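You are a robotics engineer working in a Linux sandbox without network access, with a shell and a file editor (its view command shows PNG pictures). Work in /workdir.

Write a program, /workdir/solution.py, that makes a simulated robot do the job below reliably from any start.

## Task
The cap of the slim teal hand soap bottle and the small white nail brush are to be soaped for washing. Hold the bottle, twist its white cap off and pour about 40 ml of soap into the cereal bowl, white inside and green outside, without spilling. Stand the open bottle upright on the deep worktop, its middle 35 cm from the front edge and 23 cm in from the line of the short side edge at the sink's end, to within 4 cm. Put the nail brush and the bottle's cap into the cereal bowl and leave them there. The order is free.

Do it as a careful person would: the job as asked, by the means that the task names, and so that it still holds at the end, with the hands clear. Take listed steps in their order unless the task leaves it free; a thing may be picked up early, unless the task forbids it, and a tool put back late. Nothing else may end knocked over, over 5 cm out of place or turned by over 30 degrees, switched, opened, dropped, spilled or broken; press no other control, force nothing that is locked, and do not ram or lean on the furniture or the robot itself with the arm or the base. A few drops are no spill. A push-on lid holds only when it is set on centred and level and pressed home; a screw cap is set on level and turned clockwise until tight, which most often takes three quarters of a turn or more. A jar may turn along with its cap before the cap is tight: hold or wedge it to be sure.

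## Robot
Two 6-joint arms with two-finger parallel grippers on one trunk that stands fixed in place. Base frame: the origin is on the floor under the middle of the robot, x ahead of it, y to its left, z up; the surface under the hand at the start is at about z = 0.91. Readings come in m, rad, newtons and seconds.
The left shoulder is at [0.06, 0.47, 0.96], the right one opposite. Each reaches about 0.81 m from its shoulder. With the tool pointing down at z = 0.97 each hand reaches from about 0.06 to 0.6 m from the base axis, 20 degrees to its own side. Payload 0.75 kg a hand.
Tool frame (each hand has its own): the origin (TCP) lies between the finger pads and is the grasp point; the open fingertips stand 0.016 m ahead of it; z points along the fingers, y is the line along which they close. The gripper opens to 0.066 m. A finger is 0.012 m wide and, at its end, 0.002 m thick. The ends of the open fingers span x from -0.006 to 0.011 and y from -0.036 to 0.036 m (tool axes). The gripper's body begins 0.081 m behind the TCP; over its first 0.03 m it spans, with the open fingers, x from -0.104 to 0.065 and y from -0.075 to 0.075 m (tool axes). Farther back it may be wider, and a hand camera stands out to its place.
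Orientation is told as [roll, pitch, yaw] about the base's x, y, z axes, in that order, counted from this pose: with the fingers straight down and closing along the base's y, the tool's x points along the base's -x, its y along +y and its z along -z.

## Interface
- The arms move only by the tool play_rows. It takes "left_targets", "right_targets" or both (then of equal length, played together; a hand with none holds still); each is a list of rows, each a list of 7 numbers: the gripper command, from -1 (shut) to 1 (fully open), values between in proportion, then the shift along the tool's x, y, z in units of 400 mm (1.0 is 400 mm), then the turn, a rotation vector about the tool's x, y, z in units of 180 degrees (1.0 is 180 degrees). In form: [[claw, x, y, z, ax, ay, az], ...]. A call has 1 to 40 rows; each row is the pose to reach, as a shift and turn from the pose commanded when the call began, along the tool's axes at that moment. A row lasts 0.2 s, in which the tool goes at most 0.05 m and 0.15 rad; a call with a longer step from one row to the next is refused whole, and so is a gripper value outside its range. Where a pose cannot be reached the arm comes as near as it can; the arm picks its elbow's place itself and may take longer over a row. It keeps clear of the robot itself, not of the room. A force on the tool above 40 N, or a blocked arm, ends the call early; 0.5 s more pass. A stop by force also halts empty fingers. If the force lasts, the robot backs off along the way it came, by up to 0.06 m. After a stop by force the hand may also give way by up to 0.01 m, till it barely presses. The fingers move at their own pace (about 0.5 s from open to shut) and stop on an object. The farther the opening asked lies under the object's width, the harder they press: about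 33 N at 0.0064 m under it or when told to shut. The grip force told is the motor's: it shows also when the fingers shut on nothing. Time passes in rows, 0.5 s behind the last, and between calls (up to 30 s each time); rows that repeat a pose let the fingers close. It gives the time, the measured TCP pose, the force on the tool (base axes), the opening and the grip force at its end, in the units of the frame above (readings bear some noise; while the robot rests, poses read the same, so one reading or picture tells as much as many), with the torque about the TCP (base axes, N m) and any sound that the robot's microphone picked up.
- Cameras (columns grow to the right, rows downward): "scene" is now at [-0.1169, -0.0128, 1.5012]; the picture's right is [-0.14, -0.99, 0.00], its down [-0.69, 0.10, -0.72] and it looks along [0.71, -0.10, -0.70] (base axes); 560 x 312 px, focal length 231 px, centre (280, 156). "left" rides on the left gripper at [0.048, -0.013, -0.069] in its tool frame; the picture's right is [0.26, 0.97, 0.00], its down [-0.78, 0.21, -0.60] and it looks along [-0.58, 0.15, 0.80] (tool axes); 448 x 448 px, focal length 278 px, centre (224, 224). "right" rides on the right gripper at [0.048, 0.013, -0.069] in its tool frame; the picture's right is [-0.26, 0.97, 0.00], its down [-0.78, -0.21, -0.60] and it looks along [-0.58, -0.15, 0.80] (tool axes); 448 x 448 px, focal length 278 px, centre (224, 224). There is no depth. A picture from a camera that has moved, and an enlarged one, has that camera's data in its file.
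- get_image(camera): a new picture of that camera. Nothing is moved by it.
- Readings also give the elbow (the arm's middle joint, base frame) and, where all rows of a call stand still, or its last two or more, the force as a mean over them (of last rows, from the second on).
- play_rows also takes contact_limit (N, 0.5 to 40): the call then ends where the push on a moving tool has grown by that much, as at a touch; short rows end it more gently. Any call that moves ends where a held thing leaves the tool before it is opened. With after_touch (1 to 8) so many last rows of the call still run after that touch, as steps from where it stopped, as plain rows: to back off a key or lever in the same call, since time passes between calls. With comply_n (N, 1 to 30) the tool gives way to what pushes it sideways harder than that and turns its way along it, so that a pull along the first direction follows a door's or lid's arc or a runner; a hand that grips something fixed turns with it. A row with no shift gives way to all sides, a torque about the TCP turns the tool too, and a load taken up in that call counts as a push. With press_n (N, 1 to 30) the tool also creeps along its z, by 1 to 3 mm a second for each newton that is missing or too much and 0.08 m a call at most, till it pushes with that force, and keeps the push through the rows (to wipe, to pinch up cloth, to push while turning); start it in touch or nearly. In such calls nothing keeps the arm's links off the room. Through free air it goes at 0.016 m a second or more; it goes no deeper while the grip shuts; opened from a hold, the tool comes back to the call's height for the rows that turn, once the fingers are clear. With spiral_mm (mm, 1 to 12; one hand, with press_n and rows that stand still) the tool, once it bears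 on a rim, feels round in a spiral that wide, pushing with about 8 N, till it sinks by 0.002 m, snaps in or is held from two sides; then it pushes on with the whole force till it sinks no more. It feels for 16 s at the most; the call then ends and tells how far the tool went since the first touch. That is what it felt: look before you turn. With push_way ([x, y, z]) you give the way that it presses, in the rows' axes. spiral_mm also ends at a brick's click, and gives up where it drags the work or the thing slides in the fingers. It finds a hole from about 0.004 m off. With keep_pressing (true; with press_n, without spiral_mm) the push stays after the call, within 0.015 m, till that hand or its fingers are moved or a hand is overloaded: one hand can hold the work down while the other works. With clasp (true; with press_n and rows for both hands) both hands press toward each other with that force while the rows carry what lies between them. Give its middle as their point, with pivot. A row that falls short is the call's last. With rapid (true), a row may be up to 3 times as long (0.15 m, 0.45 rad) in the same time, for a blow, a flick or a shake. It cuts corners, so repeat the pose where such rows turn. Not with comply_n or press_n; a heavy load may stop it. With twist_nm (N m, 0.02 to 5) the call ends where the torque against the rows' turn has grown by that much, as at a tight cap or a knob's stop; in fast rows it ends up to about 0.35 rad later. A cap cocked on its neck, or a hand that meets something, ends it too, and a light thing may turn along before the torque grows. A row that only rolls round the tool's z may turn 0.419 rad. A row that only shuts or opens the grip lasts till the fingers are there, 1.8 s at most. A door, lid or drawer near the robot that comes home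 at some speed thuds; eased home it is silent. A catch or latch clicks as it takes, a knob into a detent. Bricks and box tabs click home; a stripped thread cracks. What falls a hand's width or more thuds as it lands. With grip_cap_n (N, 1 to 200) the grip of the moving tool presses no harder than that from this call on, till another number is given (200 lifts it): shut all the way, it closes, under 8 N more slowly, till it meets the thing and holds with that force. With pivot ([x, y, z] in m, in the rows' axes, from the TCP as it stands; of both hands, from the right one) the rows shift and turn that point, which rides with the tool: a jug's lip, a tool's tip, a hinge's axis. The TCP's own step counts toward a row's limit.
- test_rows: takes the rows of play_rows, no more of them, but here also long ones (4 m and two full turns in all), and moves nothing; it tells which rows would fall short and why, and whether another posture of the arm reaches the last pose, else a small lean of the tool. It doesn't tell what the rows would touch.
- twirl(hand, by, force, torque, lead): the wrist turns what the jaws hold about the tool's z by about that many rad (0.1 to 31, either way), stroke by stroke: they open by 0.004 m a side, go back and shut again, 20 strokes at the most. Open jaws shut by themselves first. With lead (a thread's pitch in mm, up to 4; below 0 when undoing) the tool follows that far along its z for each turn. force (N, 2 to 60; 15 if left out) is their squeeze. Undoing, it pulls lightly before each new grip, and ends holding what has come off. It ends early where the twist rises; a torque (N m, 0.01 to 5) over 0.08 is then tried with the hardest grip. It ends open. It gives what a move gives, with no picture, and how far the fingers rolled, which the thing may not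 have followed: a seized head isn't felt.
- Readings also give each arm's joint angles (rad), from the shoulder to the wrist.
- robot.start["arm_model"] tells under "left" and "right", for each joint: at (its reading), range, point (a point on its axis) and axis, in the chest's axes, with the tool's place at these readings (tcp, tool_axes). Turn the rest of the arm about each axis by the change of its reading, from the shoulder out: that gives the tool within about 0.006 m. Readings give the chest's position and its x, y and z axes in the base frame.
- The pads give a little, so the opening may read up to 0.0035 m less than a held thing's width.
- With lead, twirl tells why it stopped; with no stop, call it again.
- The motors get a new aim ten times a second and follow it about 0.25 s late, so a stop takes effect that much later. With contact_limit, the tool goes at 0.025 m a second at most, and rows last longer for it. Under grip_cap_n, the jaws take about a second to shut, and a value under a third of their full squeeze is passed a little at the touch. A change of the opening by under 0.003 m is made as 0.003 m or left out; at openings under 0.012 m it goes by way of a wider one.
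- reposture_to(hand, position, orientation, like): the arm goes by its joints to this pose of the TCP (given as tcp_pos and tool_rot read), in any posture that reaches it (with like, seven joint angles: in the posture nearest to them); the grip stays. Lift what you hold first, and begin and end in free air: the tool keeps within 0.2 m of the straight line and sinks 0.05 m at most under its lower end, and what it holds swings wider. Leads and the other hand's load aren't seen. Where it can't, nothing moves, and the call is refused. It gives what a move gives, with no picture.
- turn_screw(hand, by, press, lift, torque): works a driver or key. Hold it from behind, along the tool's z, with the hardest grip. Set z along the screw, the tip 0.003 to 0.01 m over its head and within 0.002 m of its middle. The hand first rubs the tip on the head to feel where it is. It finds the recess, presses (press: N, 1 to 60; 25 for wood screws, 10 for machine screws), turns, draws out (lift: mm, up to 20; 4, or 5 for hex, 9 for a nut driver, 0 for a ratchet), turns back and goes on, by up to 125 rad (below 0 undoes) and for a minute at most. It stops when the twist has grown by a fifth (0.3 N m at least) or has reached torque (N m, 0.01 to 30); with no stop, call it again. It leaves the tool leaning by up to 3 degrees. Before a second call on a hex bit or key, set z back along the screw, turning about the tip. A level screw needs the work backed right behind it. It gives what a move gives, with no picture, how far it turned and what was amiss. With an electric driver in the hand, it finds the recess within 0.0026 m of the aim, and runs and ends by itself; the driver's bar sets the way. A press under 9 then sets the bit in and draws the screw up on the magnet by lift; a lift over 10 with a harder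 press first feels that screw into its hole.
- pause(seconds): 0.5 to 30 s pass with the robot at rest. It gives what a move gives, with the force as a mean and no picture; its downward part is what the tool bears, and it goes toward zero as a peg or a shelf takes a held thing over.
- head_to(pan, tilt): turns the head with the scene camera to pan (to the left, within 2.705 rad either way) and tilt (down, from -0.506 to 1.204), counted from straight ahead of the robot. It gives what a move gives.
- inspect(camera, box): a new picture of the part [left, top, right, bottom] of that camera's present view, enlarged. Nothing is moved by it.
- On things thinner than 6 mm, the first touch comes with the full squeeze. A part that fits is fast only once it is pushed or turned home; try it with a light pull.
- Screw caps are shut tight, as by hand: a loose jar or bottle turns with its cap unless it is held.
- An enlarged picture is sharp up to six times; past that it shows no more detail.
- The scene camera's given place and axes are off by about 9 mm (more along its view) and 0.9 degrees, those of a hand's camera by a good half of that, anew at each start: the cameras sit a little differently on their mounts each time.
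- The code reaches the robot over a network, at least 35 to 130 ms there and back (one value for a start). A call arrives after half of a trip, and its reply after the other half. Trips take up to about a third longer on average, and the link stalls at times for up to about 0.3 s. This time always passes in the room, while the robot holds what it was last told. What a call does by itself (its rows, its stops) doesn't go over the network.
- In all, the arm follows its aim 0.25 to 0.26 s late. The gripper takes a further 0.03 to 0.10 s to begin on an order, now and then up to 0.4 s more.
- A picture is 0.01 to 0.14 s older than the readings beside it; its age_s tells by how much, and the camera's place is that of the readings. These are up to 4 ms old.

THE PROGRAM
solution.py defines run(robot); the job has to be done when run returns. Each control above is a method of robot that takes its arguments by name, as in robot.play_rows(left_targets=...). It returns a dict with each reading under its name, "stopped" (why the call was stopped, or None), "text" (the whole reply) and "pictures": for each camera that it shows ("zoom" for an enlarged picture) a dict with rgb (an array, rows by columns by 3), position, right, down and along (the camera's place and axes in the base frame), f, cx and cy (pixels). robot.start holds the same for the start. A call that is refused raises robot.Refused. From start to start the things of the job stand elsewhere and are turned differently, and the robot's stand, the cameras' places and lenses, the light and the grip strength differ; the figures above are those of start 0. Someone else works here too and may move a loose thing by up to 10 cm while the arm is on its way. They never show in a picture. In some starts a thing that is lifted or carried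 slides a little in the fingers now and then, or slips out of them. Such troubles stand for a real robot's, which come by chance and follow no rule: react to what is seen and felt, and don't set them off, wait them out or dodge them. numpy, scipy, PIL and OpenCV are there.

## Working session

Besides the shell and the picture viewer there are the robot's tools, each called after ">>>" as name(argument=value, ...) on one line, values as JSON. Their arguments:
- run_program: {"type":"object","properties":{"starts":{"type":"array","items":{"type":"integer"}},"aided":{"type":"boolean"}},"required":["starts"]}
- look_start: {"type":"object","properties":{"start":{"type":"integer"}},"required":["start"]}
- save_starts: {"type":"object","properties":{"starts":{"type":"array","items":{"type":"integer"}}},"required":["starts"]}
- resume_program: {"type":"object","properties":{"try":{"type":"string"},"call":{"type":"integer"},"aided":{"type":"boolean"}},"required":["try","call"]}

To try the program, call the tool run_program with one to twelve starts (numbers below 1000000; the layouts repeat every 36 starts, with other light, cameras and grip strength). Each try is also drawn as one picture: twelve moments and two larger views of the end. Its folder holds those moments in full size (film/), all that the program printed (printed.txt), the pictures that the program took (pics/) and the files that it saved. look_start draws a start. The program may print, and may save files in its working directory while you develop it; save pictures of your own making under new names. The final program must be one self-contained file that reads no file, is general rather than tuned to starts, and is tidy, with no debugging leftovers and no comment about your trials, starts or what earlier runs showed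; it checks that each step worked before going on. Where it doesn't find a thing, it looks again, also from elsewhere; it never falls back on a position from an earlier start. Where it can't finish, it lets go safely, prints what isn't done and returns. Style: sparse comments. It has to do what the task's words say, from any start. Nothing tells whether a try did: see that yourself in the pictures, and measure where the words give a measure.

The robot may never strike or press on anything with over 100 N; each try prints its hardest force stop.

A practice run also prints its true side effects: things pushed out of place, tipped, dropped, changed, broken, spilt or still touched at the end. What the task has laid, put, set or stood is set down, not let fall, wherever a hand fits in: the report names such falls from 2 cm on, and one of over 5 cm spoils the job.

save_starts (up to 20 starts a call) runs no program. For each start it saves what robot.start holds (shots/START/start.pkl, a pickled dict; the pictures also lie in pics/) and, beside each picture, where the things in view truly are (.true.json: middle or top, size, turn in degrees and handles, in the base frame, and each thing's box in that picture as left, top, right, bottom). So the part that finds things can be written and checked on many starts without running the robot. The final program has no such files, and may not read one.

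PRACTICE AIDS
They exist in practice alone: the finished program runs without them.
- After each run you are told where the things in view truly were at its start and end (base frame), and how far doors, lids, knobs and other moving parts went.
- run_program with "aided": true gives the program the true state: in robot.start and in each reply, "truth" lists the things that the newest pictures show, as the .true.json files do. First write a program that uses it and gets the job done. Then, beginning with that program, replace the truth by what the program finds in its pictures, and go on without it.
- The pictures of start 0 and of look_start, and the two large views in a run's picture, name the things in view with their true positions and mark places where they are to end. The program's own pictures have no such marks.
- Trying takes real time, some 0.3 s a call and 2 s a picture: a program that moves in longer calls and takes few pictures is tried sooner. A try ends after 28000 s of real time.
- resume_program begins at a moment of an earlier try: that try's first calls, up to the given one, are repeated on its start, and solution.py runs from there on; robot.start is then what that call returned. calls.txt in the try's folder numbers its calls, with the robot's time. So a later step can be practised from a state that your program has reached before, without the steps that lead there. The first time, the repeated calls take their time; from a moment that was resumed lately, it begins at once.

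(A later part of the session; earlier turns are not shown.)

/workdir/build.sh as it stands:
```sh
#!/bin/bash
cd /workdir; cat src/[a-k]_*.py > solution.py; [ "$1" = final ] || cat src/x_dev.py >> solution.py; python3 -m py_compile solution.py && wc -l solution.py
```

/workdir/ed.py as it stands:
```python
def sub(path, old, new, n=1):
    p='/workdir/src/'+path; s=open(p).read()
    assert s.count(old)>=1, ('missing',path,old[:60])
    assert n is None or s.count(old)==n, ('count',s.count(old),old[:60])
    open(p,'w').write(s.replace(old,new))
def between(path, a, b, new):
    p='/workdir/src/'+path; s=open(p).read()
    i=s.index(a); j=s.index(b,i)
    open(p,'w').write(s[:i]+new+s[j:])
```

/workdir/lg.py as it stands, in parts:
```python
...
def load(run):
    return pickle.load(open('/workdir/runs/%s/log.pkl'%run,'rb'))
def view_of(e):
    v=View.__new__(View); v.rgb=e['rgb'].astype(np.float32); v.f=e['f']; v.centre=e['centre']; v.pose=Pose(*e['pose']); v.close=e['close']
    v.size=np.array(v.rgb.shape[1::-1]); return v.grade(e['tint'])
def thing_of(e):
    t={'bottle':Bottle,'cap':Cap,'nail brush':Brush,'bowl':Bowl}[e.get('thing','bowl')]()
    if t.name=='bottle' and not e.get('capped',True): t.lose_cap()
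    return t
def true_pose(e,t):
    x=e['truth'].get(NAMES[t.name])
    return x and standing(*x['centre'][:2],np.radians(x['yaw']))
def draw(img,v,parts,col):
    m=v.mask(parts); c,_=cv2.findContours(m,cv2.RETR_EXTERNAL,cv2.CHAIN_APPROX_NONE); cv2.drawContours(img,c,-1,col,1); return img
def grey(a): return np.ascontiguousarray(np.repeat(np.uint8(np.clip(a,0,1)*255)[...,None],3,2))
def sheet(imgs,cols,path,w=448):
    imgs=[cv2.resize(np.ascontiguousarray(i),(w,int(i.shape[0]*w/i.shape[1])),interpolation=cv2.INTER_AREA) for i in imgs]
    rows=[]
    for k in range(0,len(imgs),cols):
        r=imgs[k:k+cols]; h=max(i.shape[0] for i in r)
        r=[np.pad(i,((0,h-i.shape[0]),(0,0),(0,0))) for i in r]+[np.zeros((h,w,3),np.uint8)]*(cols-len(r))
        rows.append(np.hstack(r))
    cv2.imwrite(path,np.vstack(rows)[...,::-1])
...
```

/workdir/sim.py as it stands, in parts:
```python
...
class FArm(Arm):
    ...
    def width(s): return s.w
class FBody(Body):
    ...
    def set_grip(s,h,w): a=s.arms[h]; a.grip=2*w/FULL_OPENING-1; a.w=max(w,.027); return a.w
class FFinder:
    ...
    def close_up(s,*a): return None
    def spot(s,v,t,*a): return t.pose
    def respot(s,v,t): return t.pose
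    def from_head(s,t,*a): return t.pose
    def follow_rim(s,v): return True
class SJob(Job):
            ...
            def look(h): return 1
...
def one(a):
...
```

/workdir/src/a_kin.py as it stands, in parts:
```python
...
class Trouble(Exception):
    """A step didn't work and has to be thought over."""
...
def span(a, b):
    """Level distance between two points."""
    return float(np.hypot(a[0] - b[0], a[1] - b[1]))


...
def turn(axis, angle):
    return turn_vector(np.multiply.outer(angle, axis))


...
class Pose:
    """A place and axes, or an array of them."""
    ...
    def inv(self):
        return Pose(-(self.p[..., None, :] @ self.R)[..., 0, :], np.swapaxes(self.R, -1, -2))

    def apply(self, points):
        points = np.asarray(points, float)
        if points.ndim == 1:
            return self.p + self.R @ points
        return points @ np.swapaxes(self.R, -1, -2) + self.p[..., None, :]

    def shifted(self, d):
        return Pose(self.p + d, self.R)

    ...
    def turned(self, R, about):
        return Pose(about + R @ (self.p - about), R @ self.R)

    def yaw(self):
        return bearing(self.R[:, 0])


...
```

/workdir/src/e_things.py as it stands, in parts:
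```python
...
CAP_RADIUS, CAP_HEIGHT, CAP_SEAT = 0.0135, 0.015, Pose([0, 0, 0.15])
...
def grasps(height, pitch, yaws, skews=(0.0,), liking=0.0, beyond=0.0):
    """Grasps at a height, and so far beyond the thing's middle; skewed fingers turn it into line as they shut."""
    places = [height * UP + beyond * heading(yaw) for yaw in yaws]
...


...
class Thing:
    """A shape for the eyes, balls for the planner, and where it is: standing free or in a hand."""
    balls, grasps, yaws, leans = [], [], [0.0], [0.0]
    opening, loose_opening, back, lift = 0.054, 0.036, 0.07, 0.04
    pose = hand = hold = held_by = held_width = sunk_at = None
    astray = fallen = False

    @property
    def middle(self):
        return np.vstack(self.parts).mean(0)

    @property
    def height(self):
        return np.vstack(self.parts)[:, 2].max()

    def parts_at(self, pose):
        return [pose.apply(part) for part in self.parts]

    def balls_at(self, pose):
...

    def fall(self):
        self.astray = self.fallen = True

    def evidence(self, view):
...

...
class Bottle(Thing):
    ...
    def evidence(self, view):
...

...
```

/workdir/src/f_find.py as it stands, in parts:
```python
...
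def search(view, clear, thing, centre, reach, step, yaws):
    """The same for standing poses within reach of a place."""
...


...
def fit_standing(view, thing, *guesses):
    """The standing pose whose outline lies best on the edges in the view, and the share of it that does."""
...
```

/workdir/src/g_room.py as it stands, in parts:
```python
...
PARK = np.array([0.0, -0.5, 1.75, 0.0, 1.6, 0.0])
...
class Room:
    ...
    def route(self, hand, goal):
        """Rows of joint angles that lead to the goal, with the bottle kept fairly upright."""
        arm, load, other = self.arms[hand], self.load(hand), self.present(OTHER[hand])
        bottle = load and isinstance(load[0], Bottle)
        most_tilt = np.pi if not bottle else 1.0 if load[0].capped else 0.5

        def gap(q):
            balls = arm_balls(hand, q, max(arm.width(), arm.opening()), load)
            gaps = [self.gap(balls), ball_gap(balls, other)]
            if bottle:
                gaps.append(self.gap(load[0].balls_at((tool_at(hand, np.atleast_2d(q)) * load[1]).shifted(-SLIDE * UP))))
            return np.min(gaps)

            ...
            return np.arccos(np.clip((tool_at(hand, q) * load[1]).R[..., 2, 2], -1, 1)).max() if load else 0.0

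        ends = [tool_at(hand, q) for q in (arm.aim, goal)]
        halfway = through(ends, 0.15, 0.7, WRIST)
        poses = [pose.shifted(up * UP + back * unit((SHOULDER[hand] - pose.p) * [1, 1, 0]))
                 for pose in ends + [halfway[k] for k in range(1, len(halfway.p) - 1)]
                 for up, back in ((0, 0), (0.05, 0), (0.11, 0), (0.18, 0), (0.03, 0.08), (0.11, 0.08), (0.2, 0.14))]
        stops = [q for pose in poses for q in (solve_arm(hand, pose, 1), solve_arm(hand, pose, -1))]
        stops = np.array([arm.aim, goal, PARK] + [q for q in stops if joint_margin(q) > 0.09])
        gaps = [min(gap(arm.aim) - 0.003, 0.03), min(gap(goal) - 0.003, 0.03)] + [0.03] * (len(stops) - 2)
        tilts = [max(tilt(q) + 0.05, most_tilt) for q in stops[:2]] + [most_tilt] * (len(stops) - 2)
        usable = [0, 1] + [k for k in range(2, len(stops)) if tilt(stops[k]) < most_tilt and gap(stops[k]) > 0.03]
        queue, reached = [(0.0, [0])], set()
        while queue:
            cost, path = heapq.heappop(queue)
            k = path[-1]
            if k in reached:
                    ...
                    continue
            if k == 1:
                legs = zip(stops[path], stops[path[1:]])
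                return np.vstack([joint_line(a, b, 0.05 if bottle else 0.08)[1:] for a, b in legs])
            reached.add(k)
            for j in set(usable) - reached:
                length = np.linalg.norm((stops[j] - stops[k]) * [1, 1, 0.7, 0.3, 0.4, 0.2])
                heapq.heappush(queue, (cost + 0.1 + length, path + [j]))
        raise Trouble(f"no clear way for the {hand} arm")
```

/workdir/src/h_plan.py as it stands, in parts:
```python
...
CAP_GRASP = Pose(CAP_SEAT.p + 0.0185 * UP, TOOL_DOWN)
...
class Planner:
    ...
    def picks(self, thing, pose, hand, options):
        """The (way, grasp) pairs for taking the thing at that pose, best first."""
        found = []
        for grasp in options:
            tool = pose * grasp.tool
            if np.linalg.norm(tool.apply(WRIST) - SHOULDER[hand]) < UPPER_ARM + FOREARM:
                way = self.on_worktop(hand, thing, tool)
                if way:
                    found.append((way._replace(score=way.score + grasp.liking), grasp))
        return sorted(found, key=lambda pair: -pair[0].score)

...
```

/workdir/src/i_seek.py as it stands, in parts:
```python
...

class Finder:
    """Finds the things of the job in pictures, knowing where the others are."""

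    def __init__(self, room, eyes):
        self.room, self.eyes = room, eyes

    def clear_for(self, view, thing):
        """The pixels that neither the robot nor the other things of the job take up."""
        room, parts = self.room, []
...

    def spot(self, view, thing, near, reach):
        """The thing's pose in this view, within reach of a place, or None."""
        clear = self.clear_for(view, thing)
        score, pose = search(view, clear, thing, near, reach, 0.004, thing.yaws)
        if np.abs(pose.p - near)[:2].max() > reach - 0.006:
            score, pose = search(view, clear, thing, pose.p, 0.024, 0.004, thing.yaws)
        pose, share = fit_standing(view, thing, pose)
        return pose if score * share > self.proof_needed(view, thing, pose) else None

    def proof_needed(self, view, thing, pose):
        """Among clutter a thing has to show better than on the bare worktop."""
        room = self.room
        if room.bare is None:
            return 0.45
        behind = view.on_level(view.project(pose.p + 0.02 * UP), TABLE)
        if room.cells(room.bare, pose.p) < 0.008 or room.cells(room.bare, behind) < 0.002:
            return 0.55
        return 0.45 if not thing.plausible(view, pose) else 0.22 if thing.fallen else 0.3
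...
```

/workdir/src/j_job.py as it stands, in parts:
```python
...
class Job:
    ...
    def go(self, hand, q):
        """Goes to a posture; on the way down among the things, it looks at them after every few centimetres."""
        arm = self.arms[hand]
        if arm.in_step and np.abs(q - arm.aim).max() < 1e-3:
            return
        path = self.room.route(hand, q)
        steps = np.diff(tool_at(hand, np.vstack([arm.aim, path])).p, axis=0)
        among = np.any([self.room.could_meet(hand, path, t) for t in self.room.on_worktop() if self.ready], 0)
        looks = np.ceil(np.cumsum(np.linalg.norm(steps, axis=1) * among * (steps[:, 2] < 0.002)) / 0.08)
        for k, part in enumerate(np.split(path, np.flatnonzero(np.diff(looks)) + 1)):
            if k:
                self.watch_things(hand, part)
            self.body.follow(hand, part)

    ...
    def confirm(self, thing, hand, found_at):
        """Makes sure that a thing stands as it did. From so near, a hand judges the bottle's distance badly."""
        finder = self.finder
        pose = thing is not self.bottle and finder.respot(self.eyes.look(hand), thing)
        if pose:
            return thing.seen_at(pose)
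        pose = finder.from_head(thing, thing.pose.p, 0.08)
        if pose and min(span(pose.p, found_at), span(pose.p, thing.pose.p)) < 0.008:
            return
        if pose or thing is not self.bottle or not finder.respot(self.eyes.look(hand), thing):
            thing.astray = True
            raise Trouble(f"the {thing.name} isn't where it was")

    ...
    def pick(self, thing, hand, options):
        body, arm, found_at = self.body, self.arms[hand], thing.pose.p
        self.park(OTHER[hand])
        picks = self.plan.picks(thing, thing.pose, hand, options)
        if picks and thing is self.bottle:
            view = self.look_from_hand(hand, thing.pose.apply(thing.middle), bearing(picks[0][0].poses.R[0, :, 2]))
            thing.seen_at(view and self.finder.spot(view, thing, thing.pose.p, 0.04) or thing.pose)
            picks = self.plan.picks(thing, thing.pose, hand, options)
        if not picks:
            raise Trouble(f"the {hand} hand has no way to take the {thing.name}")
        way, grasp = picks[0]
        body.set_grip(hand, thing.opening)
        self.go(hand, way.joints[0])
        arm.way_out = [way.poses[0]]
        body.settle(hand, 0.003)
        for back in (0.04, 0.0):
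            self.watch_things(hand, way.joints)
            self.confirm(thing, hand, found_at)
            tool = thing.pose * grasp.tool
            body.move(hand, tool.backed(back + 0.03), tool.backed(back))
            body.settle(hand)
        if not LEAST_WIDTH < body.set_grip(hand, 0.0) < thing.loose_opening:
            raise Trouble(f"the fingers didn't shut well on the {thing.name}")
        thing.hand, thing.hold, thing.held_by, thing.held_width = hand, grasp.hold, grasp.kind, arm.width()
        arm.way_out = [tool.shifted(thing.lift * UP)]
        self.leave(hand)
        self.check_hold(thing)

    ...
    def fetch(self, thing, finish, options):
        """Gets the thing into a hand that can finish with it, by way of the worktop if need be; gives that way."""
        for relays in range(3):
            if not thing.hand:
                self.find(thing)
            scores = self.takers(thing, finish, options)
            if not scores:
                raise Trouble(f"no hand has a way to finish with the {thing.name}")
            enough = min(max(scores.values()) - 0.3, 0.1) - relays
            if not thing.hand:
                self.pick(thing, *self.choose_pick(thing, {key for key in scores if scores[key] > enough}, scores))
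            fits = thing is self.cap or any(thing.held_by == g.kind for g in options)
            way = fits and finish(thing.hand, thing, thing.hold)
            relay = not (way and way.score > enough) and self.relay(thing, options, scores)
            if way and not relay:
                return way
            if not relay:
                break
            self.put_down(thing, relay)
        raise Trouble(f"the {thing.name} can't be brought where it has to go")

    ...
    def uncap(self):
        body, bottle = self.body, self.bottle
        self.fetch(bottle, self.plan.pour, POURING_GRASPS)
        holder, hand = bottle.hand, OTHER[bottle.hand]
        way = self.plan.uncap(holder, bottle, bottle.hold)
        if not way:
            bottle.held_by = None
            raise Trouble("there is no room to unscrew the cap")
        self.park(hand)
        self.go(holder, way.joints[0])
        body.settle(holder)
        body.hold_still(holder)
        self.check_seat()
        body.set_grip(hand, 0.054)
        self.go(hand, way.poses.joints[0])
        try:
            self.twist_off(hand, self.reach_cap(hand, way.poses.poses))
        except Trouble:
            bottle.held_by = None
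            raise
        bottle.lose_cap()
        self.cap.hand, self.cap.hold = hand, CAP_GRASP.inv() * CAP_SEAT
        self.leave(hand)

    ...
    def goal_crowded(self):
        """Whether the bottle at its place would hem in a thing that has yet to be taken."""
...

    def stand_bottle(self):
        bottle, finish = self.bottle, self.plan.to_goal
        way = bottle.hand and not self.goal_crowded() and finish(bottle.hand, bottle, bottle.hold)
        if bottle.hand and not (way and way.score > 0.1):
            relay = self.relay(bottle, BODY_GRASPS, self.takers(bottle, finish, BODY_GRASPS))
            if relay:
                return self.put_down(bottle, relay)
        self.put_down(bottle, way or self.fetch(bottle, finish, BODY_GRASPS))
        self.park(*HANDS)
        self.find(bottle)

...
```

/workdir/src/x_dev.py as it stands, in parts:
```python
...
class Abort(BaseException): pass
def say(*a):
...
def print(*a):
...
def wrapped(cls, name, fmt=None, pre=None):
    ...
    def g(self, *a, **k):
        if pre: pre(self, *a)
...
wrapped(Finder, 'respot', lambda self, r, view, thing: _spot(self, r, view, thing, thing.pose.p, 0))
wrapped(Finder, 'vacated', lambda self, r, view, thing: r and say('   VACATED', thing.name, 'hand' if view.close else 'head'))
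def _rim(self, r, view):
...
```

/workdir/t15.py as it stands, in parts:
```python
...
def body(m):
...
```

View /workdir/v/a.png

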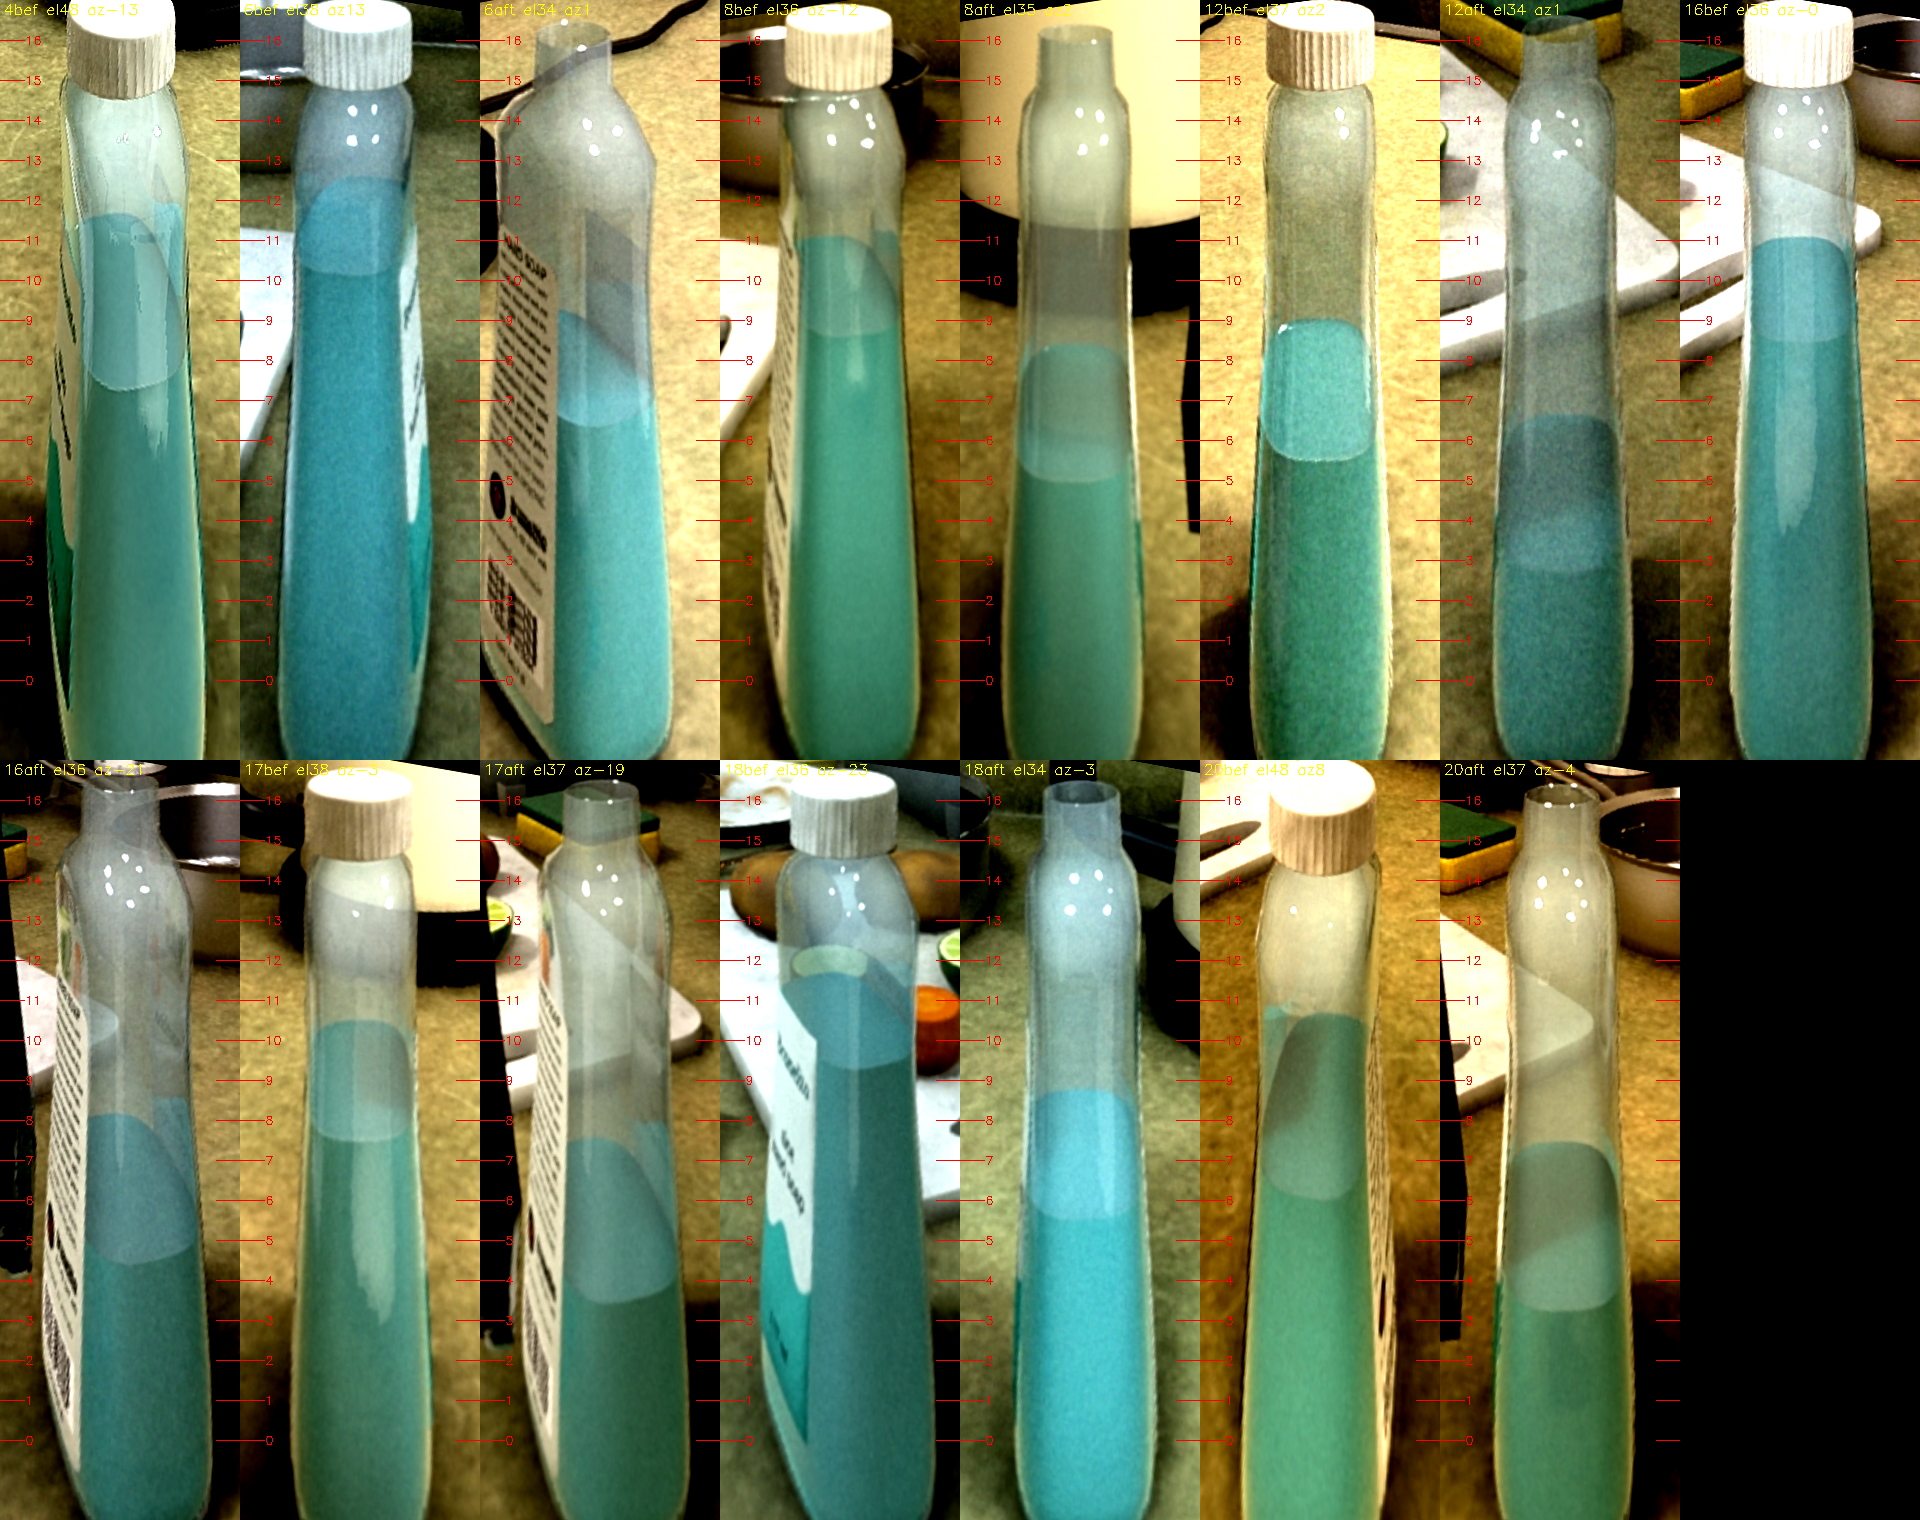

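```bash
cd /workdir; export OMP_NUM_THREADS=1; grep -B7 -A3 "isn't where" runs/027_start17/dev.txt | cut -c1-150 | head -50; grep -B6 "isn't where" runs/027_start12/dev.txt | cut -c1-150; cat src/c_cam.py
```

```text
[ 46  63.5]    spot bowl hand OK score 0.77 share 0.96 shift [-17.   7.] err [-5.  2.] yaw 0
[ 46  63.5]    errors corner [ 5. -1.] bowl err [2. 0.] yaw 0 bottle err [0. 0.] yaw -2 nail brush err [3. 0.] yaw 0 head [-4.1  7.1  0.2]
[ 49  63.5] > uncap
[ 50  63.5] > pick bottle right 
[ 52  68.4]    spot bottle hand OK score 0.54 share 0.96 shift [-8.  3.] err [-7.  3.] yaw 1
[ 54  69.7]    grip right 0.066 0.0661 lag [1. 1. 4.]
[ 72  78.7]    spot bottle head OK score 0.46 share 0.66 shift [51. -9.] err [44. -6.] yaw 4
[ 72  78.7] ## Trouble in unscrewing the cap: the bottle isn't where it was
[ 76  81.2] > uncap
[ 77  81.2] > pick bottle right 
[ 79  85.7]    spot bottle hand OK score 0.56 share 0.97 shift [-7.  2.] err [-7.  3.] yaw 2
[ 80  86.9]    grip right 0.066 0.0661 lag [ 0.  2. -5.]
[ 85  89.7]    respot bottle head no score 0.34 share 0.50 shift [ 6. -2.] err [-2.  1.] yaw -5
[ 85  89.7]    spot bottle head no score 0.37 share 0.47 shift [44. -7.] err [37. -4.] yaw 0
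[ 99  96.5]    spot bottle head OK score 0.45 share 0.66 shift [51. -9.] err [44. -6.] yaw 1
[ 99  96.5] ## Trouble in unscrewing the cap: the bottle isn't where it was
[103  98.6] > uncap
[104  98.6] > pick bottle right 
[106 102.8]    spot bottle hand OK score 0.55 share 0.97 shift [-8.  2.] err [-7.  3.] yaw 2
[107 104.0]    grip right 0.066 0.0661 lag [ 0.  2. -5.]
[125 113.0]    spot bottle head OK score 0.45 share 0.67 shift [52. -9.] err [45. -6.] yaw -0
[125 113.0] ## Trouble in unscrewing the cap: the bottle isn't where it was
[129 114.8] > uncap
[130 114.8] > pick bottle right 
[132 119.2]    spot bottle hand OK score 0.55 share 0.97 shift [-7.  3.] err [-7.  3.] yaw 2
[192 253.5]    spot bottle head OK score 0.75 share 0.87 shift [16.  2.] err [-0. -0.] yaw 1
[193 253.5] > stand_bottle
[194 253.5] > pick bottle right 
[196 256.3]    spot bottle hand OK score 0.54 share 0.90 shift [ 1. -2.] err [ 1. -2.] yaw -6
[197 257.6]    grip right 0.066 0.066 lag [-1. -1.  6.]
[206 263.6]    spot bottle head OK score 0.74 share 0.75 shift [-20.   0.] err [-19.  -2.] yaw -40
[206 263.6] ## Trouble in standing the bottle in its place: the bottle isn't where it was


# ---------------------------------------------------------------- pictures

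ENOUGH_SEEN = 0.55


def blur(image, sigma):
    return cv2.GaussianBlur(np.asarray(image, np.float32), (0, 0), sigma)


def sample(image, uv, border=cv2.BORDER_REPLICATE):
    uv = np.asarray(uv, np.float32)
    flat = uv.reshape(-1, 2)
    n = len(flat)
    block = np.resize(np.clip(flat, -9999, 9999), (n // 1024 + 1, 1024, 2))
    out = cv2.remap(image, block, None, cv2.INTER_LINEAR, borderMode=border)
    return out.reshape(-1, *image.shape[2:])[:n].reshape(uv.shape[:-1] + image.shape[2:])


def simplex_search(cost, start, steps, calls=400):
    start, steps = np.asarray(start, float), np.asarray(steps, float)
    corners = np.vstack([np.zeros(len(start)), np.eye(len(start))])
    fit = minimize(lambda x: cost(start + x * steps), corners[0], method="Nelder-Mead",
                   options={"initial_simplex": corners, "xatol": 0.02, "fatol": 1e9, "maxfev": calls})
    return start + fit.x * steps


class View:
    """A picture and the pose of its camera (axes: right, down, along)."""

    def __init__(self, picture):
        self.rgb = np.asarray(picture["rgb"], np.float32)
        self.f = float(picture["f"])
        self.centre = np.array([picture["cx"], picture["cy"]], float) - 0.5
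        U, _, Vt = np.linalg.svd(np.array([picture["right"], picture["down"], picture["along"]], float).T)
        self.pose = Pose(picture["position"], U @ Vt)
        self.size = np.array(self.rgb.shape[1::-1])

    def grade(self, tint):
        """Colour classes, from 0 to 1, judged against the worktop's own colour."""
        c = np.log(blur(self.rgb, 0.7) + 4) - np.log(np.float32(tint) + 4)
        self.light, self.red, self.blue = c[..., 1], c[..., 0] - c[..., 1], c[..., 2] - c[..., 1]
        self.lit = ramp(self.light, -1.1, -0.7)
        self.pale = ramp(self.blue, 0.02, 0.15) * self.lit
        self.teal = ramp(-self.red, 0.09, 0.33) * self.pale
        self.white = self.pale * ramp(self.light + self.red, -0.7, 0.2) * (1 - self.teal)
        self.cool = ramp(self.blue - self.red, 0.08, 0.5) * self.lit
        self.bare = ramp(np.abs(self.blue), 0.11, 0.05) * ramp(np.abs(self.red), 0.18, 0.1) * self.lit
        dark = (self.light < -1.15) | (self.light < -0.55) & (self.blue > 0.05) & (np.abs(self.red) < 0.2)
        blobs = ndimage.label(cv2.morphologyEx(np.uint8(dark), cv2.MORPH_OPEN, np.ones((5, 5))))[0]
        robot = np.isin(blobs, np.concatenate([blobs[0], blobs[-1], blobs[:, 0], blobs[:, -1]])) & (blobs > 0)
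        self.clear = 1 - cv2.erode(cv2.dilate(np.float32(robot), np.ones((11, 11))), np.ones((7, 7)))
        self.hues = np.dstack([self.light / 0.6, self.red / 0.4, self.blue / 0.25])
        return self

    def project(self, points):
        c = (np.asarray(points, float) - self.pose.p) @ self.pose.R
        return self.centre + self.f * c[..., :2] / np.maximum(c[..., 2:], 1e-3)

    def rays(self, pixels):
        d = (np.asarray(pixels, float) - self.centre) / self.f
        return np.concatenate([d, np.ones_like(d[..., :1])], -1) @ self.pose.R.T

    def on_level(self, pixels, z):
        d = self.rays(pixels)
        return self.pose.p + d * (z - self.pose.p[2]) / np.minimum(d[..., 2:], -1e-3)

    def shows(self, points, margin=0):
        uv = self.project(points)
        return np.all((uv >= margin) & (uv <= self.size - 1 - margin), -1)

    def pixels_per_metre(self, point):
        return self.f / max((point - self.pose.p) @ self.pose.R[:, 2], 0.02)

    def read(self, image, points):
        return sample(image, self.project(points), cv2.BORDER_CONSTANT)

    def filled(self, image, gap):
        """The image with its gaps closed, up to that width on the worktop."""
        size = int(gap * self.pixels_per_metre(self.on_level(self.size / 2, TABLE))) | 1
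        return cv2.morphologyEx(image, cv2.MORPH_CLOSE, cv2.getStructuringElement(cv2.MORPH_ELLIPSE, (size, size)))

    def mask(self, parts):
        """The pixels that convex parts cover."""
        out = np.zeros(self.rgb.shape[:2], np.uint8)
        for part in parts:
            hull = cv2.convexHull(np.float32(np.clip(self.project(part), -2000, 2000)))
            cv2.fillConvexPoly(out, np.int32(hull * 16), 255, cv2.LINE_8, 4)
        return out

    def outline(self, parts, spacing):
        """Points on the silhouette of convex parts, as weights of their corners, and outward normals."""
        corners = np.vstack(parts)
        uv = self.project(corners)
        rows, normals, first = [], [], 0
        for part in parts:
            loop = first + cv2.convexHull(np.float32(uv[first:first + len(part)]), returnPoints=False).ravel()
            weights, normal = spread(uv, np.append(loop, loop[0]), spacing)
            rows.append(weights)
            normals.append(normal)
            first += len(part)
        rows, normals = np.vstack(rows), np.vstack(normals)
        outer = sample(self.mask(parts), rows @ uv + 2.5 * normals) < 128
        return rows[outer], normals[outer]


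def spread(uv, chain, spacing):
    step = np.diff(uv[chain], axis=0)
    length = np.linalg.norm(step, axis=1) + 1e-9
    run = np.append(0, np.cumsum(length))
    n = int(np.clip(run[-1] / spacing, 6, 200))
    at = (np.arange(n) + 0.5) * run[-1] / n
    k = np.searchsorted(run, at) - 1
    share = (at - run[k]) / length[k]
    weights = np.zeros((n, len(uv)))
    weights[np.arange(n), chain[k]] += 1 - share
    weights[np.arange(n), chain[k + 1]] += share
    return weights, np.stack([step[k, 1], -step[k, 0]], 1) / length[k, None]


def snap(view, evidence, model, start, slack, reaches, clear=None, outline=None):
    """Fits model(x), a list of convex parts, to where the evidence falls off or, if it has channels, changes.

    Returns x and the share of the outline, as far as it is in the clear, that lies on such an edge.
    """
    start, slack = np.asarray(start, float), np.asarray(slack, float)
    x, share = start.copy(), 0.0
    for reach in reaches:
        parts = model(x)
        weights, normal = (outline or view.outline)(parts, 3.0)
        uv = weights @ view.project(np.vstack(parts))
        seen = np.all((uv > 2) & (uv < view.size - 3), 1)
        if clear is not None:
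            seen &= np.minimum(sample(clear, uv + 2 * normal), sample(clear, uv - 2 * normal)) > 0.5
        if seen.sum() < 6:
            return x, 0.0
        weights, normal, uv = weights[seen], normal[seen], uv[seen]
        t = np.arange(-reach - 1.5, reach + 1.6, 0.5)
        profile = sample(evidence, uv[:, None] + t[:, None] * normal[:, None])
        fall, t = profile[:, :-6] - profile[:, 6:], t[3:-3]
        if fall.ndim == 3:
            fall = 0.6 * np.tanh(np.linalg.norm(fall, axis=2) / 0.6)
        best = np.argmax(fall * (1 - 0.4 * (t / reach) ** 2), 1)
        peak = np.maximum(fall[np.arange(len(best)), best], 0)
        near = np.maximum(fall - 0.6 * peak[:, None], 0) * (np.abs(t - t[best][:, None]) <= 2) + 1e-9
        b, strength = (near * t).sum(1) / near.sum(1), ramp(peak, 0.08, 0.35)
        A = np.stack([((weights @ view.project(np.vstack(model(x + d))) - uv) * normal).sum(1) * 100
                      for d in np.diag(slack * 0.01)], 1)
        step = np.zeros(len(x))
        for width in (reach, reach / 2, reach / 3, reach / 3):
            w = 0.3 * strength / (1 + ((b - A @ step) / max(width, 0.8)) ** 2) ** 2
            step = np.linalg.solve(A.T @ (A * w[:, None]) + np.eye(len(x)), A.T @ (w * b) - (x - start) / slack)
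        x = x + step * slack
        share = float(np.sum(strength * (np.abs(b - A @ step) < 1.5)) / max(seen.sum(), ENOUGH_SEEN * len(seen)))
    return x, share


def room_rotation(views, reach):
    """The turn, in base axes, that makes the straight lines in the views plumb, level and square."""
    normals, middles, lengths = [], [], []
    for view in views:
        grey = np.log(blur(view.rgb.mean(2), 0.6) + 12)
        grey = np.clip(128 + 220 * (grey - blur(grey, 12)), 0, 255).astype(np.uint8)
        found = cv2.createLineSegmentDetector().detect(cv2.resize(grey, None, fx=2, fy=2,
                                                                  interpolation=cv2.INTER_CUBIC))[0]
        if found is None:
            continue
        ends = (found.reshape(-1, 2, 2) - 0.5) / 2
        length = np.linalg.norm(ends[:, 0] - ends[:, 1], axis=1)
        rays = view.rays(ends[length > 12])
        normals.append(np.cross(rays[:, 0], rays[:, 1]))
        middles.append(rays.sum(1))
        lengths.append(length[length > 12])
    if not normals:
        return None
    n, m, length = np.vstack(normals), np.vstack(middles), np.concatenate(lengths)
    n /= np.linalg.norm(n, axis=1)[:, None]
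    m /= np.linalg.norm(m, axis=1)[:, None]
    noise = 0.0015 + 0.25 / length ** 1.1

    def misfit(w):
        R = turn_vector(w)
        slant = (n @ R.T) / np.sqrt(1.02 - (m @ R.T) ** 2)
        return np.abs(slant).min(1)

    def cost(w, slack):
        return -np.sum(np.sqrt(length) / (1 + (misfit(w) / (noise + slack)) ** 2))

    steps = np.linspace(-reach, reach, 7)
    starts = sorted(([a, b, c] for a in steps for b in steps for c in steps), key=lambda w: cost(w, reach / 6))
    fits = []
    for w in starts[:4]:
        for slack in (reach / 10, 0.0):
            w = simplex_search(lambda x: cost(x, slack), w, [reach / 10] * 3)
        fits.append(w)
    w = min(fits, key=lambda x: cost(x, 0.0))
    if np.sum(misfit(w) < noise) < 15 or np.abs(w).max() > 1.3 * reach:
        return None
    return turn_vector(w)
```

```bash
cd /workdir; export OMP_NUM_THREADS=1; cat > t45.py <<'E'
from lg import *
ims=[]
for run,ns in (('027_start17',(72,85,99)),('027_start12',(206,))):
    for e in load(run):
        if e['kind']=='spot' and e['n'] in ns and e['reach']:
            v=view_of(e); t=thing_of(e); T=true_pose(e,t); im=e['rgb'].copy()
            draw(im,v,t.parts_at(Pose(*e['fit'])),(255,0,0)); draw(im,v,t.parts_at(T),(0,255,0))
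            ims+=[im,grey(t.evidence(v)*.8*v.clear+.2*v.clear)]
            for name,P in (('true',T),('fit',Pose(*e['fit']))):
                sc,p=search(v,v.clear,t,P.p,.004,.004,[P.yaw()]); p,sh=fit_standing(v,t,p,P); print(run,e['n'],name,'%.2f %.2f'%(sc,sh))
sheet(ims,2,'v/a.png',w=560)
E
python3 t45.py
```

```text
027_start17 72 true 0.46 0.67
027_start17 72 fit 0.48 0.66
027_start17 85 true 0.37 0.48
027_start17 85 fit 0.35 0.50
027_start17 99 true 0.46 0.67
027_start17 99 fit 0.48 0.60
027_start12 206 true 0.76 0.83
027_start12 206 fit 0.74 0.75
```

View /workdir/v/a.png

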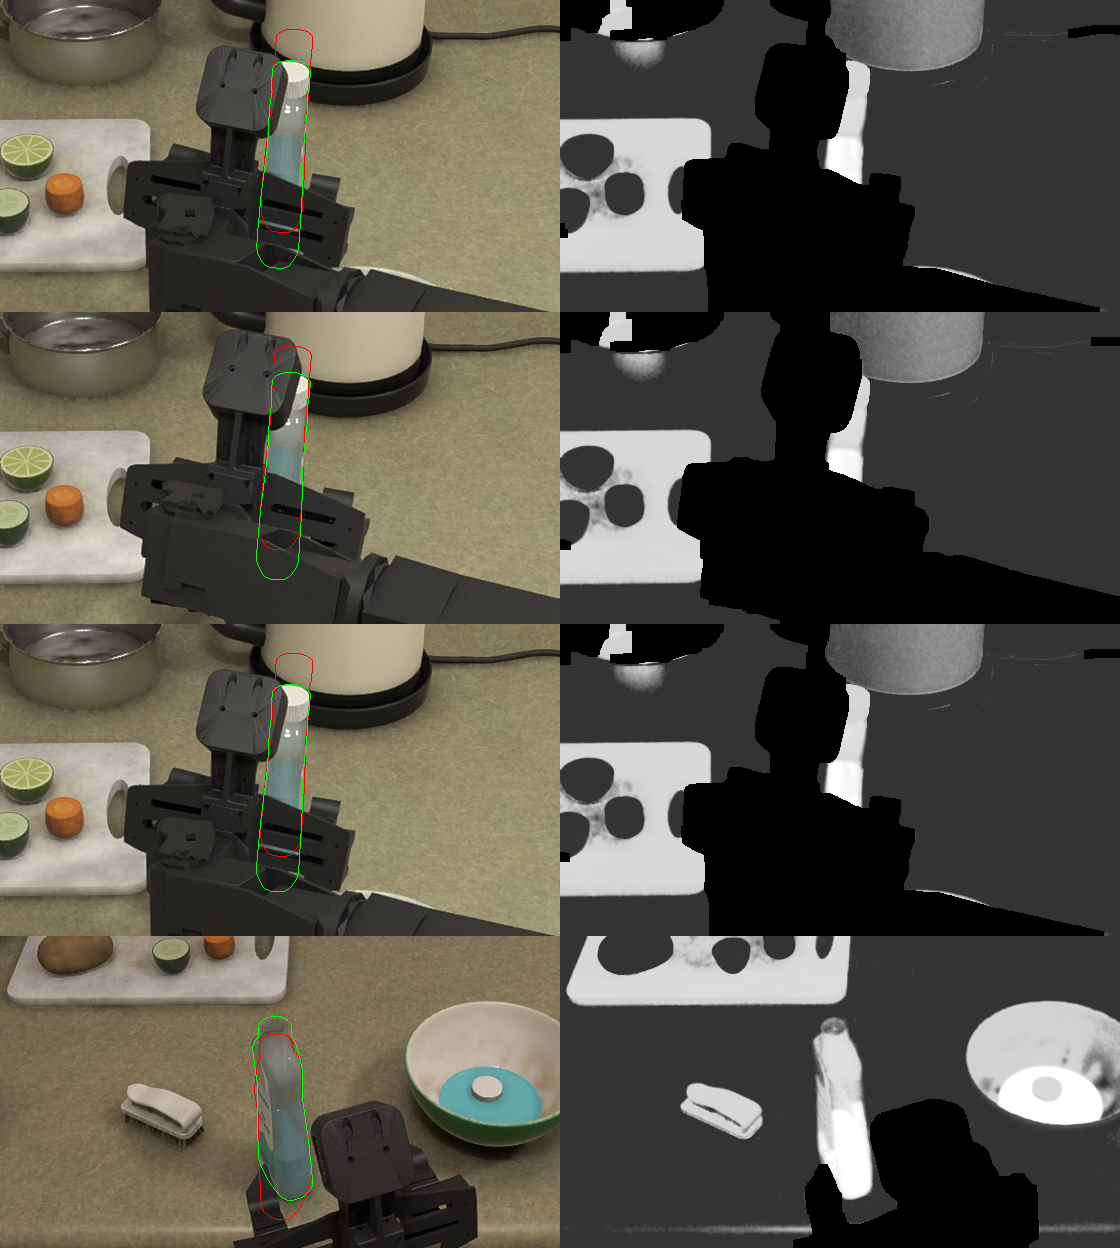

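```bash
cd /workdir; export OMP_NUM_THREADS=1; cat ed.py; cat > e8.py <<'E'
from ed import *
sub('i_seek.py','''    def spot(self, view, thing, near, reach):
        """The thing's pose in this view, within reach of a place, or None."""
        clear = self.clear_for(view, thing)
        score, pose = search(view, clear, thing, near, reach, 0.004, thing.yaws)
        if np.abs(pose.p - near)[:2].max() > reach - 0.006:
            score, pose = search(view, clear, thing, pose.p, 0.024, 0.004, thing.yaws)
        pose, share = fit_standing(view, thing, pose)
        return pose if score * share > self.proof_needed(view, thing, pose) else None
''','''    def match(self, view, thing, near, reach):
        """The thing's likeliest pose within about that reach of a place, and how well it shows there."""
        clear = self.clear_for(view, thing)
        score, pose = search(view, clear, thing, near, reach, 0.004, thing.yaws)
        if np.abs(pose.p - near)[:2].max() > reach - 0.006:
            score, pose = search(view, clear, thing, pose.p, 0.024, 0.004, thing.yaws)
        pose, share = fit_standing(view, thing, pose)
        return pose, score * share

    def rematch(self, view, thing, old):
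        """The same for a thing that should still stand at that pose."""
        reach = 0.004 if isinstance(thing, Bottle) else 0.016
        score, pose = search(view, self.clear_for(view, thing), thing, old.p, reach, 0.004, [old.yaw()])
        pose, share = fit_standing(view, thing, pose, old)
        return pose, score * share
''')
between('i_seek.py','    def respot(','    def from_head(','''    def spot(self, view, thing, near, reach):
        pose, proof = self.match(view, thing, near, reach)
        return pose if proof > self.proof_needed(view, thing, pose) else None

    def respot(self, view, thing):
        pose, proof = self.rematch(view, thing, thing.pose)
        return pose if proof > 0.18 and span(pose.p, thing.pose.p) < 0.02 else None

    def strayed(self, thing, old):
        """How far the head sees a thing from where it saw it before; None where too much is hidden to tell."""
        view = self.close_up(thing, old.p)
        pose, proof = self.match(view, thing, old.p, 0.08)
        off = min(span(pose.p, old.p), span(pose.p, thing.pose.p))
        doubtful = off > STILL and self.rematch(view, thing, old)[1] > 0.85 * proof
        return None if doubtful or proof < self.proof_needed(view, thing, pose) else off

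''')
sub('i_seek.py','class Finder:','STILL = 0.008\n\n\nclass Finder:')
sub('j_job.py','''        pose = finder.from_head(thing, thing.pose.p, 0.08)
        if pose and min(span(pose.p, found_at), span(pose.p, thing.pose.p)) < 0.008:
            return
        if pose or thing is not self.bottle or not finder.respot(self.eyes.look(hand), thing):
''','''        off = finder.strayed(thing, found_at)
        if not (thing is self.bottle and finder.respot(self.eyes.look(hand), thing) if off is None else off < STILL):
''')
sub('j_job.py','body, arm, found_at = self.body, self.arms[hand], thing.pose.p','body, arm, found_at = self.body, self.arms[hand], thing.pose')
sub('j_job.py','''        way, grasp = picks[0]
        body.set_grip(hand, thing.opening)''','''        way, grasp = picks[0]
        thing.tries[hand, grasp.kind] += 1
        body.set_grip(hand, thing.opening)''')
sub('j_job.py','''        thing.hand, thing.hold, thing.held_by, thing.held_width = hand, grasp.hold, grasp.kind, arm.width()
''','''        thing.taken(hand, grasp.hold, grasp.kind, arm.width())
''')
sub('j_job.py','''        self.cap.hand, self.cap.hold = hand, CAP_GRASP.inv() * CAP_SEAT
''','''        self.cap.taken(hand, CAP_GRASP.inv() * CAP_SEAT, self.cap.grasps[0].kind, self.arms[hand].width())
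''')
sub('j_job.py','''            fits = thing is self.cap or any(thing.held_by == g.kind for g in options)
            way = fits and finish(thing.hand, thing, thing.hold)
''','''            way = any(thing.held_by == g.kind for g in options) and finish(thing.hand, thing, thing.hold)
''')
sub('j_job.py','''        path = self.room.route(hand, q)
''','''        path, load = self.room.route(hand, q), self.room.load(hand)
        if path is None:
            if load:
                load[0].held_by = None
            raise Trouble(f"there is no clear way for the {hand} arm")
''')
sub('g_room.py','''        raise Trouble(f"no clear way for the {hand} arm")
''','')
sub('g_room.py','"""Rows of joint angles that lead to the goal, with the bottle kept fairly upright."""','"""Rows of joint angles that lead to the goal, with the bottle kept fairly upright, or None."""')
sub('g_room.py','''        stops = np.array([arm.aim, goal, PARK]''','''        stops += [np.array([q[0], -0.2, 0.2 + np.arccos(0.999 * end.R[2, 2]), q[3], np.copysign(0.2, q[4]), -q[3]])
                  for q, end in zip((arm.aim, goal), ends)]
        stops = np.array([arm.aim, goal, PARK]''')
sub('g_room.py','1.0 if load[0].capped else 0.5','1.0 if load[0].capped else 0.55')
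sub('h_plan.py','''                    found.append((way._replace(score=way.score + grasp.liking), grasp))''','''                    score = way.score + grasp.liking - 0.12 * thing.tries[hand, grasp.kind]
                    found.append((way._replace(score=score), grasp))''')
sub('e_things.py','''    astray = fallen = False

''','''    astray = fallen = False

    def __init__(self):
        self.tries = Counter()

''')
sub('e_things.py','''    def fall(self):
        self.astray = self.fallen = True
''','''    def taken(self, hand, hold, kind, width):
        self.hand, self.hold, self.held_by, self.held_width = hand, hold, kind, width
        self.tries.clear()

    def fall(self):
        self.astray = self.fallen = True
''')
sub('x_dev.py',"wrapped(Finder, 'vacated',","wrapped(Finder, 'strayed', lambda self, r, thing, old: (r is None or r > STILL) and say('   strayed', thing.name, r))\nwrapped(Finder, 'vacated',")
E
python3 e8.py; sed -i 's/    def follow_rim(s,v): return True/    def follow_rim(s,v): return True\n    def strayed(s,*a): return 0./' sim.py
cat > t44.py <<'E'
from sim import *
import sim
class J(SJob):
    def check_seat(s):
        import sys
        s.k=getattr(s,'k',0)+1
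        if s.k==s.when:
            b=s.bottle; m=b.hold.apply(b.middle); rng=np.random.default_rng(s.rs)
            b.hold=b.hold.turned(turn(Y,np.radians(rng.uniform(-9,5))),m).shifted([rng.uniform(.01,.025),0,rng.uniform(-.003,.008)])
            fingers=b.hold.inv().p
            if abs(fingers[0]) > 0.015 or fingers[2] > 0.112: b.held_by=None
            raise Trouble('slid')
def f(a):
    i,w=a; J.when=w; J.rs=i*10+w; sim.SJob=J; return sim.one((i,0))
if __name__=='__main__':
    from multiprocessing import Pool
    with Pool(2) as p:
        for r in p.imap(f,[(i,w) for w in (2,1,3) for i in range(36)]):
            if r[0]=='FAIL' or r[1].count('[')>1: builtins.print(*r,flush=True)
    builtins.print('done')
E
./build.sh; timeout 570 python3 t44.py
```

```text
def sub(path, old, new, n=1):
    p='/workdir/src/'+path; s=open(p).read()
    assert s.count(old)>=1, ('missing',path,old[:60])
    assert n is None or s.count(old)==n, ('count',s.count(old),old[:60])
    open(p,'w').write(s.replace(old,new))
def between(path, a, b, new):
    p='/workdir/src/'+path; s=open(p).read()
    i=s.index(a); j=s.index(b,i)
    open(p,'w').write(s[:i]+new+s[j:])
2194 solution.py
warn 24/0  cpu12 t272 looks30 off0 | R+bo0.9 rpour0.6 rpour0.6 [pouring the soap: slid] rpour0.4 [pouring the soap: there is no clear way for the right arm] -bo0.9 R+bo1.0 rpour0.7 -bo1.0 -ca0.3 R+ca0.7 rinto0.6 f12/r12 R+na0.9 rinto0.8 f17/r12
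warn  9/0  cpu13 t264 looks36 off0 | R+bo1.0 rpour0.6 [unscrewing the cap: slid] rpour0.6 [unscrewing the cap: there is no room to unscrew the cap] -bo0.9 R+bo1.0 rpour0.7 rpour0.7 -bo1.0 -ca0.2 R+ca0.6 rinto0.7 f17/r25 L+na0.9 linto0.1 f15/r12
warn 17/0  cpu20 t296 looks41 off0 | R+bo0.7 rpour0.6 [unscrewing the cap: slid] rpour0.4 [unscrewing the cap: there is no room to unscrew the cap] -bo0.9 R+bo1.0 rpour0.7 rpour0.7 -bo1.0 -ca0.1 R+ca0.6 rinto0.5 f15/r25 L+na0.9 -na0.7 R+na0.9 rinto0.7 f15/r0
warn 24/0  cpu10 t267 looks31 off0 | R+bo0.9 rpour0.6 [unscrewing the cap: slid] rpour0.6 [unscrewing the cap: there is no room to unscrew the cap] -bo0.9 R+bo1.0 rpour0.7 rpour0.7 -bo1.0 -ca0.3 R+ca0.7 rinto0.6 f12/r12 R+na0.9 rinto0.8 f17/r12
warn 31/0  cpu20 t286 looks39 off0 | R+bo1.0 rpour0.6 [unscrewing the cap: slid] rpour0.5 [unscrewing the cap: there is no room to unscrew the cap] -bo0.9 R+bo1.0 rpour0.7 rpour0.7 -bo1.0 -ca0.2 R+ca0.6 rinto0.7 f17/r25 L+na0.8 -na0.7 R+na0.9 rinto0.7 f15/r0
warn 33/0  cpu16 t259 looks30 off0 | R+bo0.9 rpour0.6 [unscrewing the cap: slid] rpour0.5 [unscrewing the cap: there is no room to unscrew the cap] -bo0.9 R+bo1.0 rpour0.7 rpour0.7 -bo1.0 -ca0.2 R+ca0.6 rinto0.5 f15/r25 R+na0.8 rinto0.7 f15/r0
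```

```bash
cd /workdir; export OMP_NUM_THREADS=1; python3 - <<'E'
from ed import *
sub('j_job.py','way = bottle.hand and not self.goal_crowded() and finish(bottle.hand, bottle, bottle.hold)','way = bottle.hand and bottle.held_by and not self.goal_crowded() and finish(bottle.hand, bottle, bottle.hold)')
E
./build.sh; cp -r src old/src028
```

```text
2194 solution.py
```

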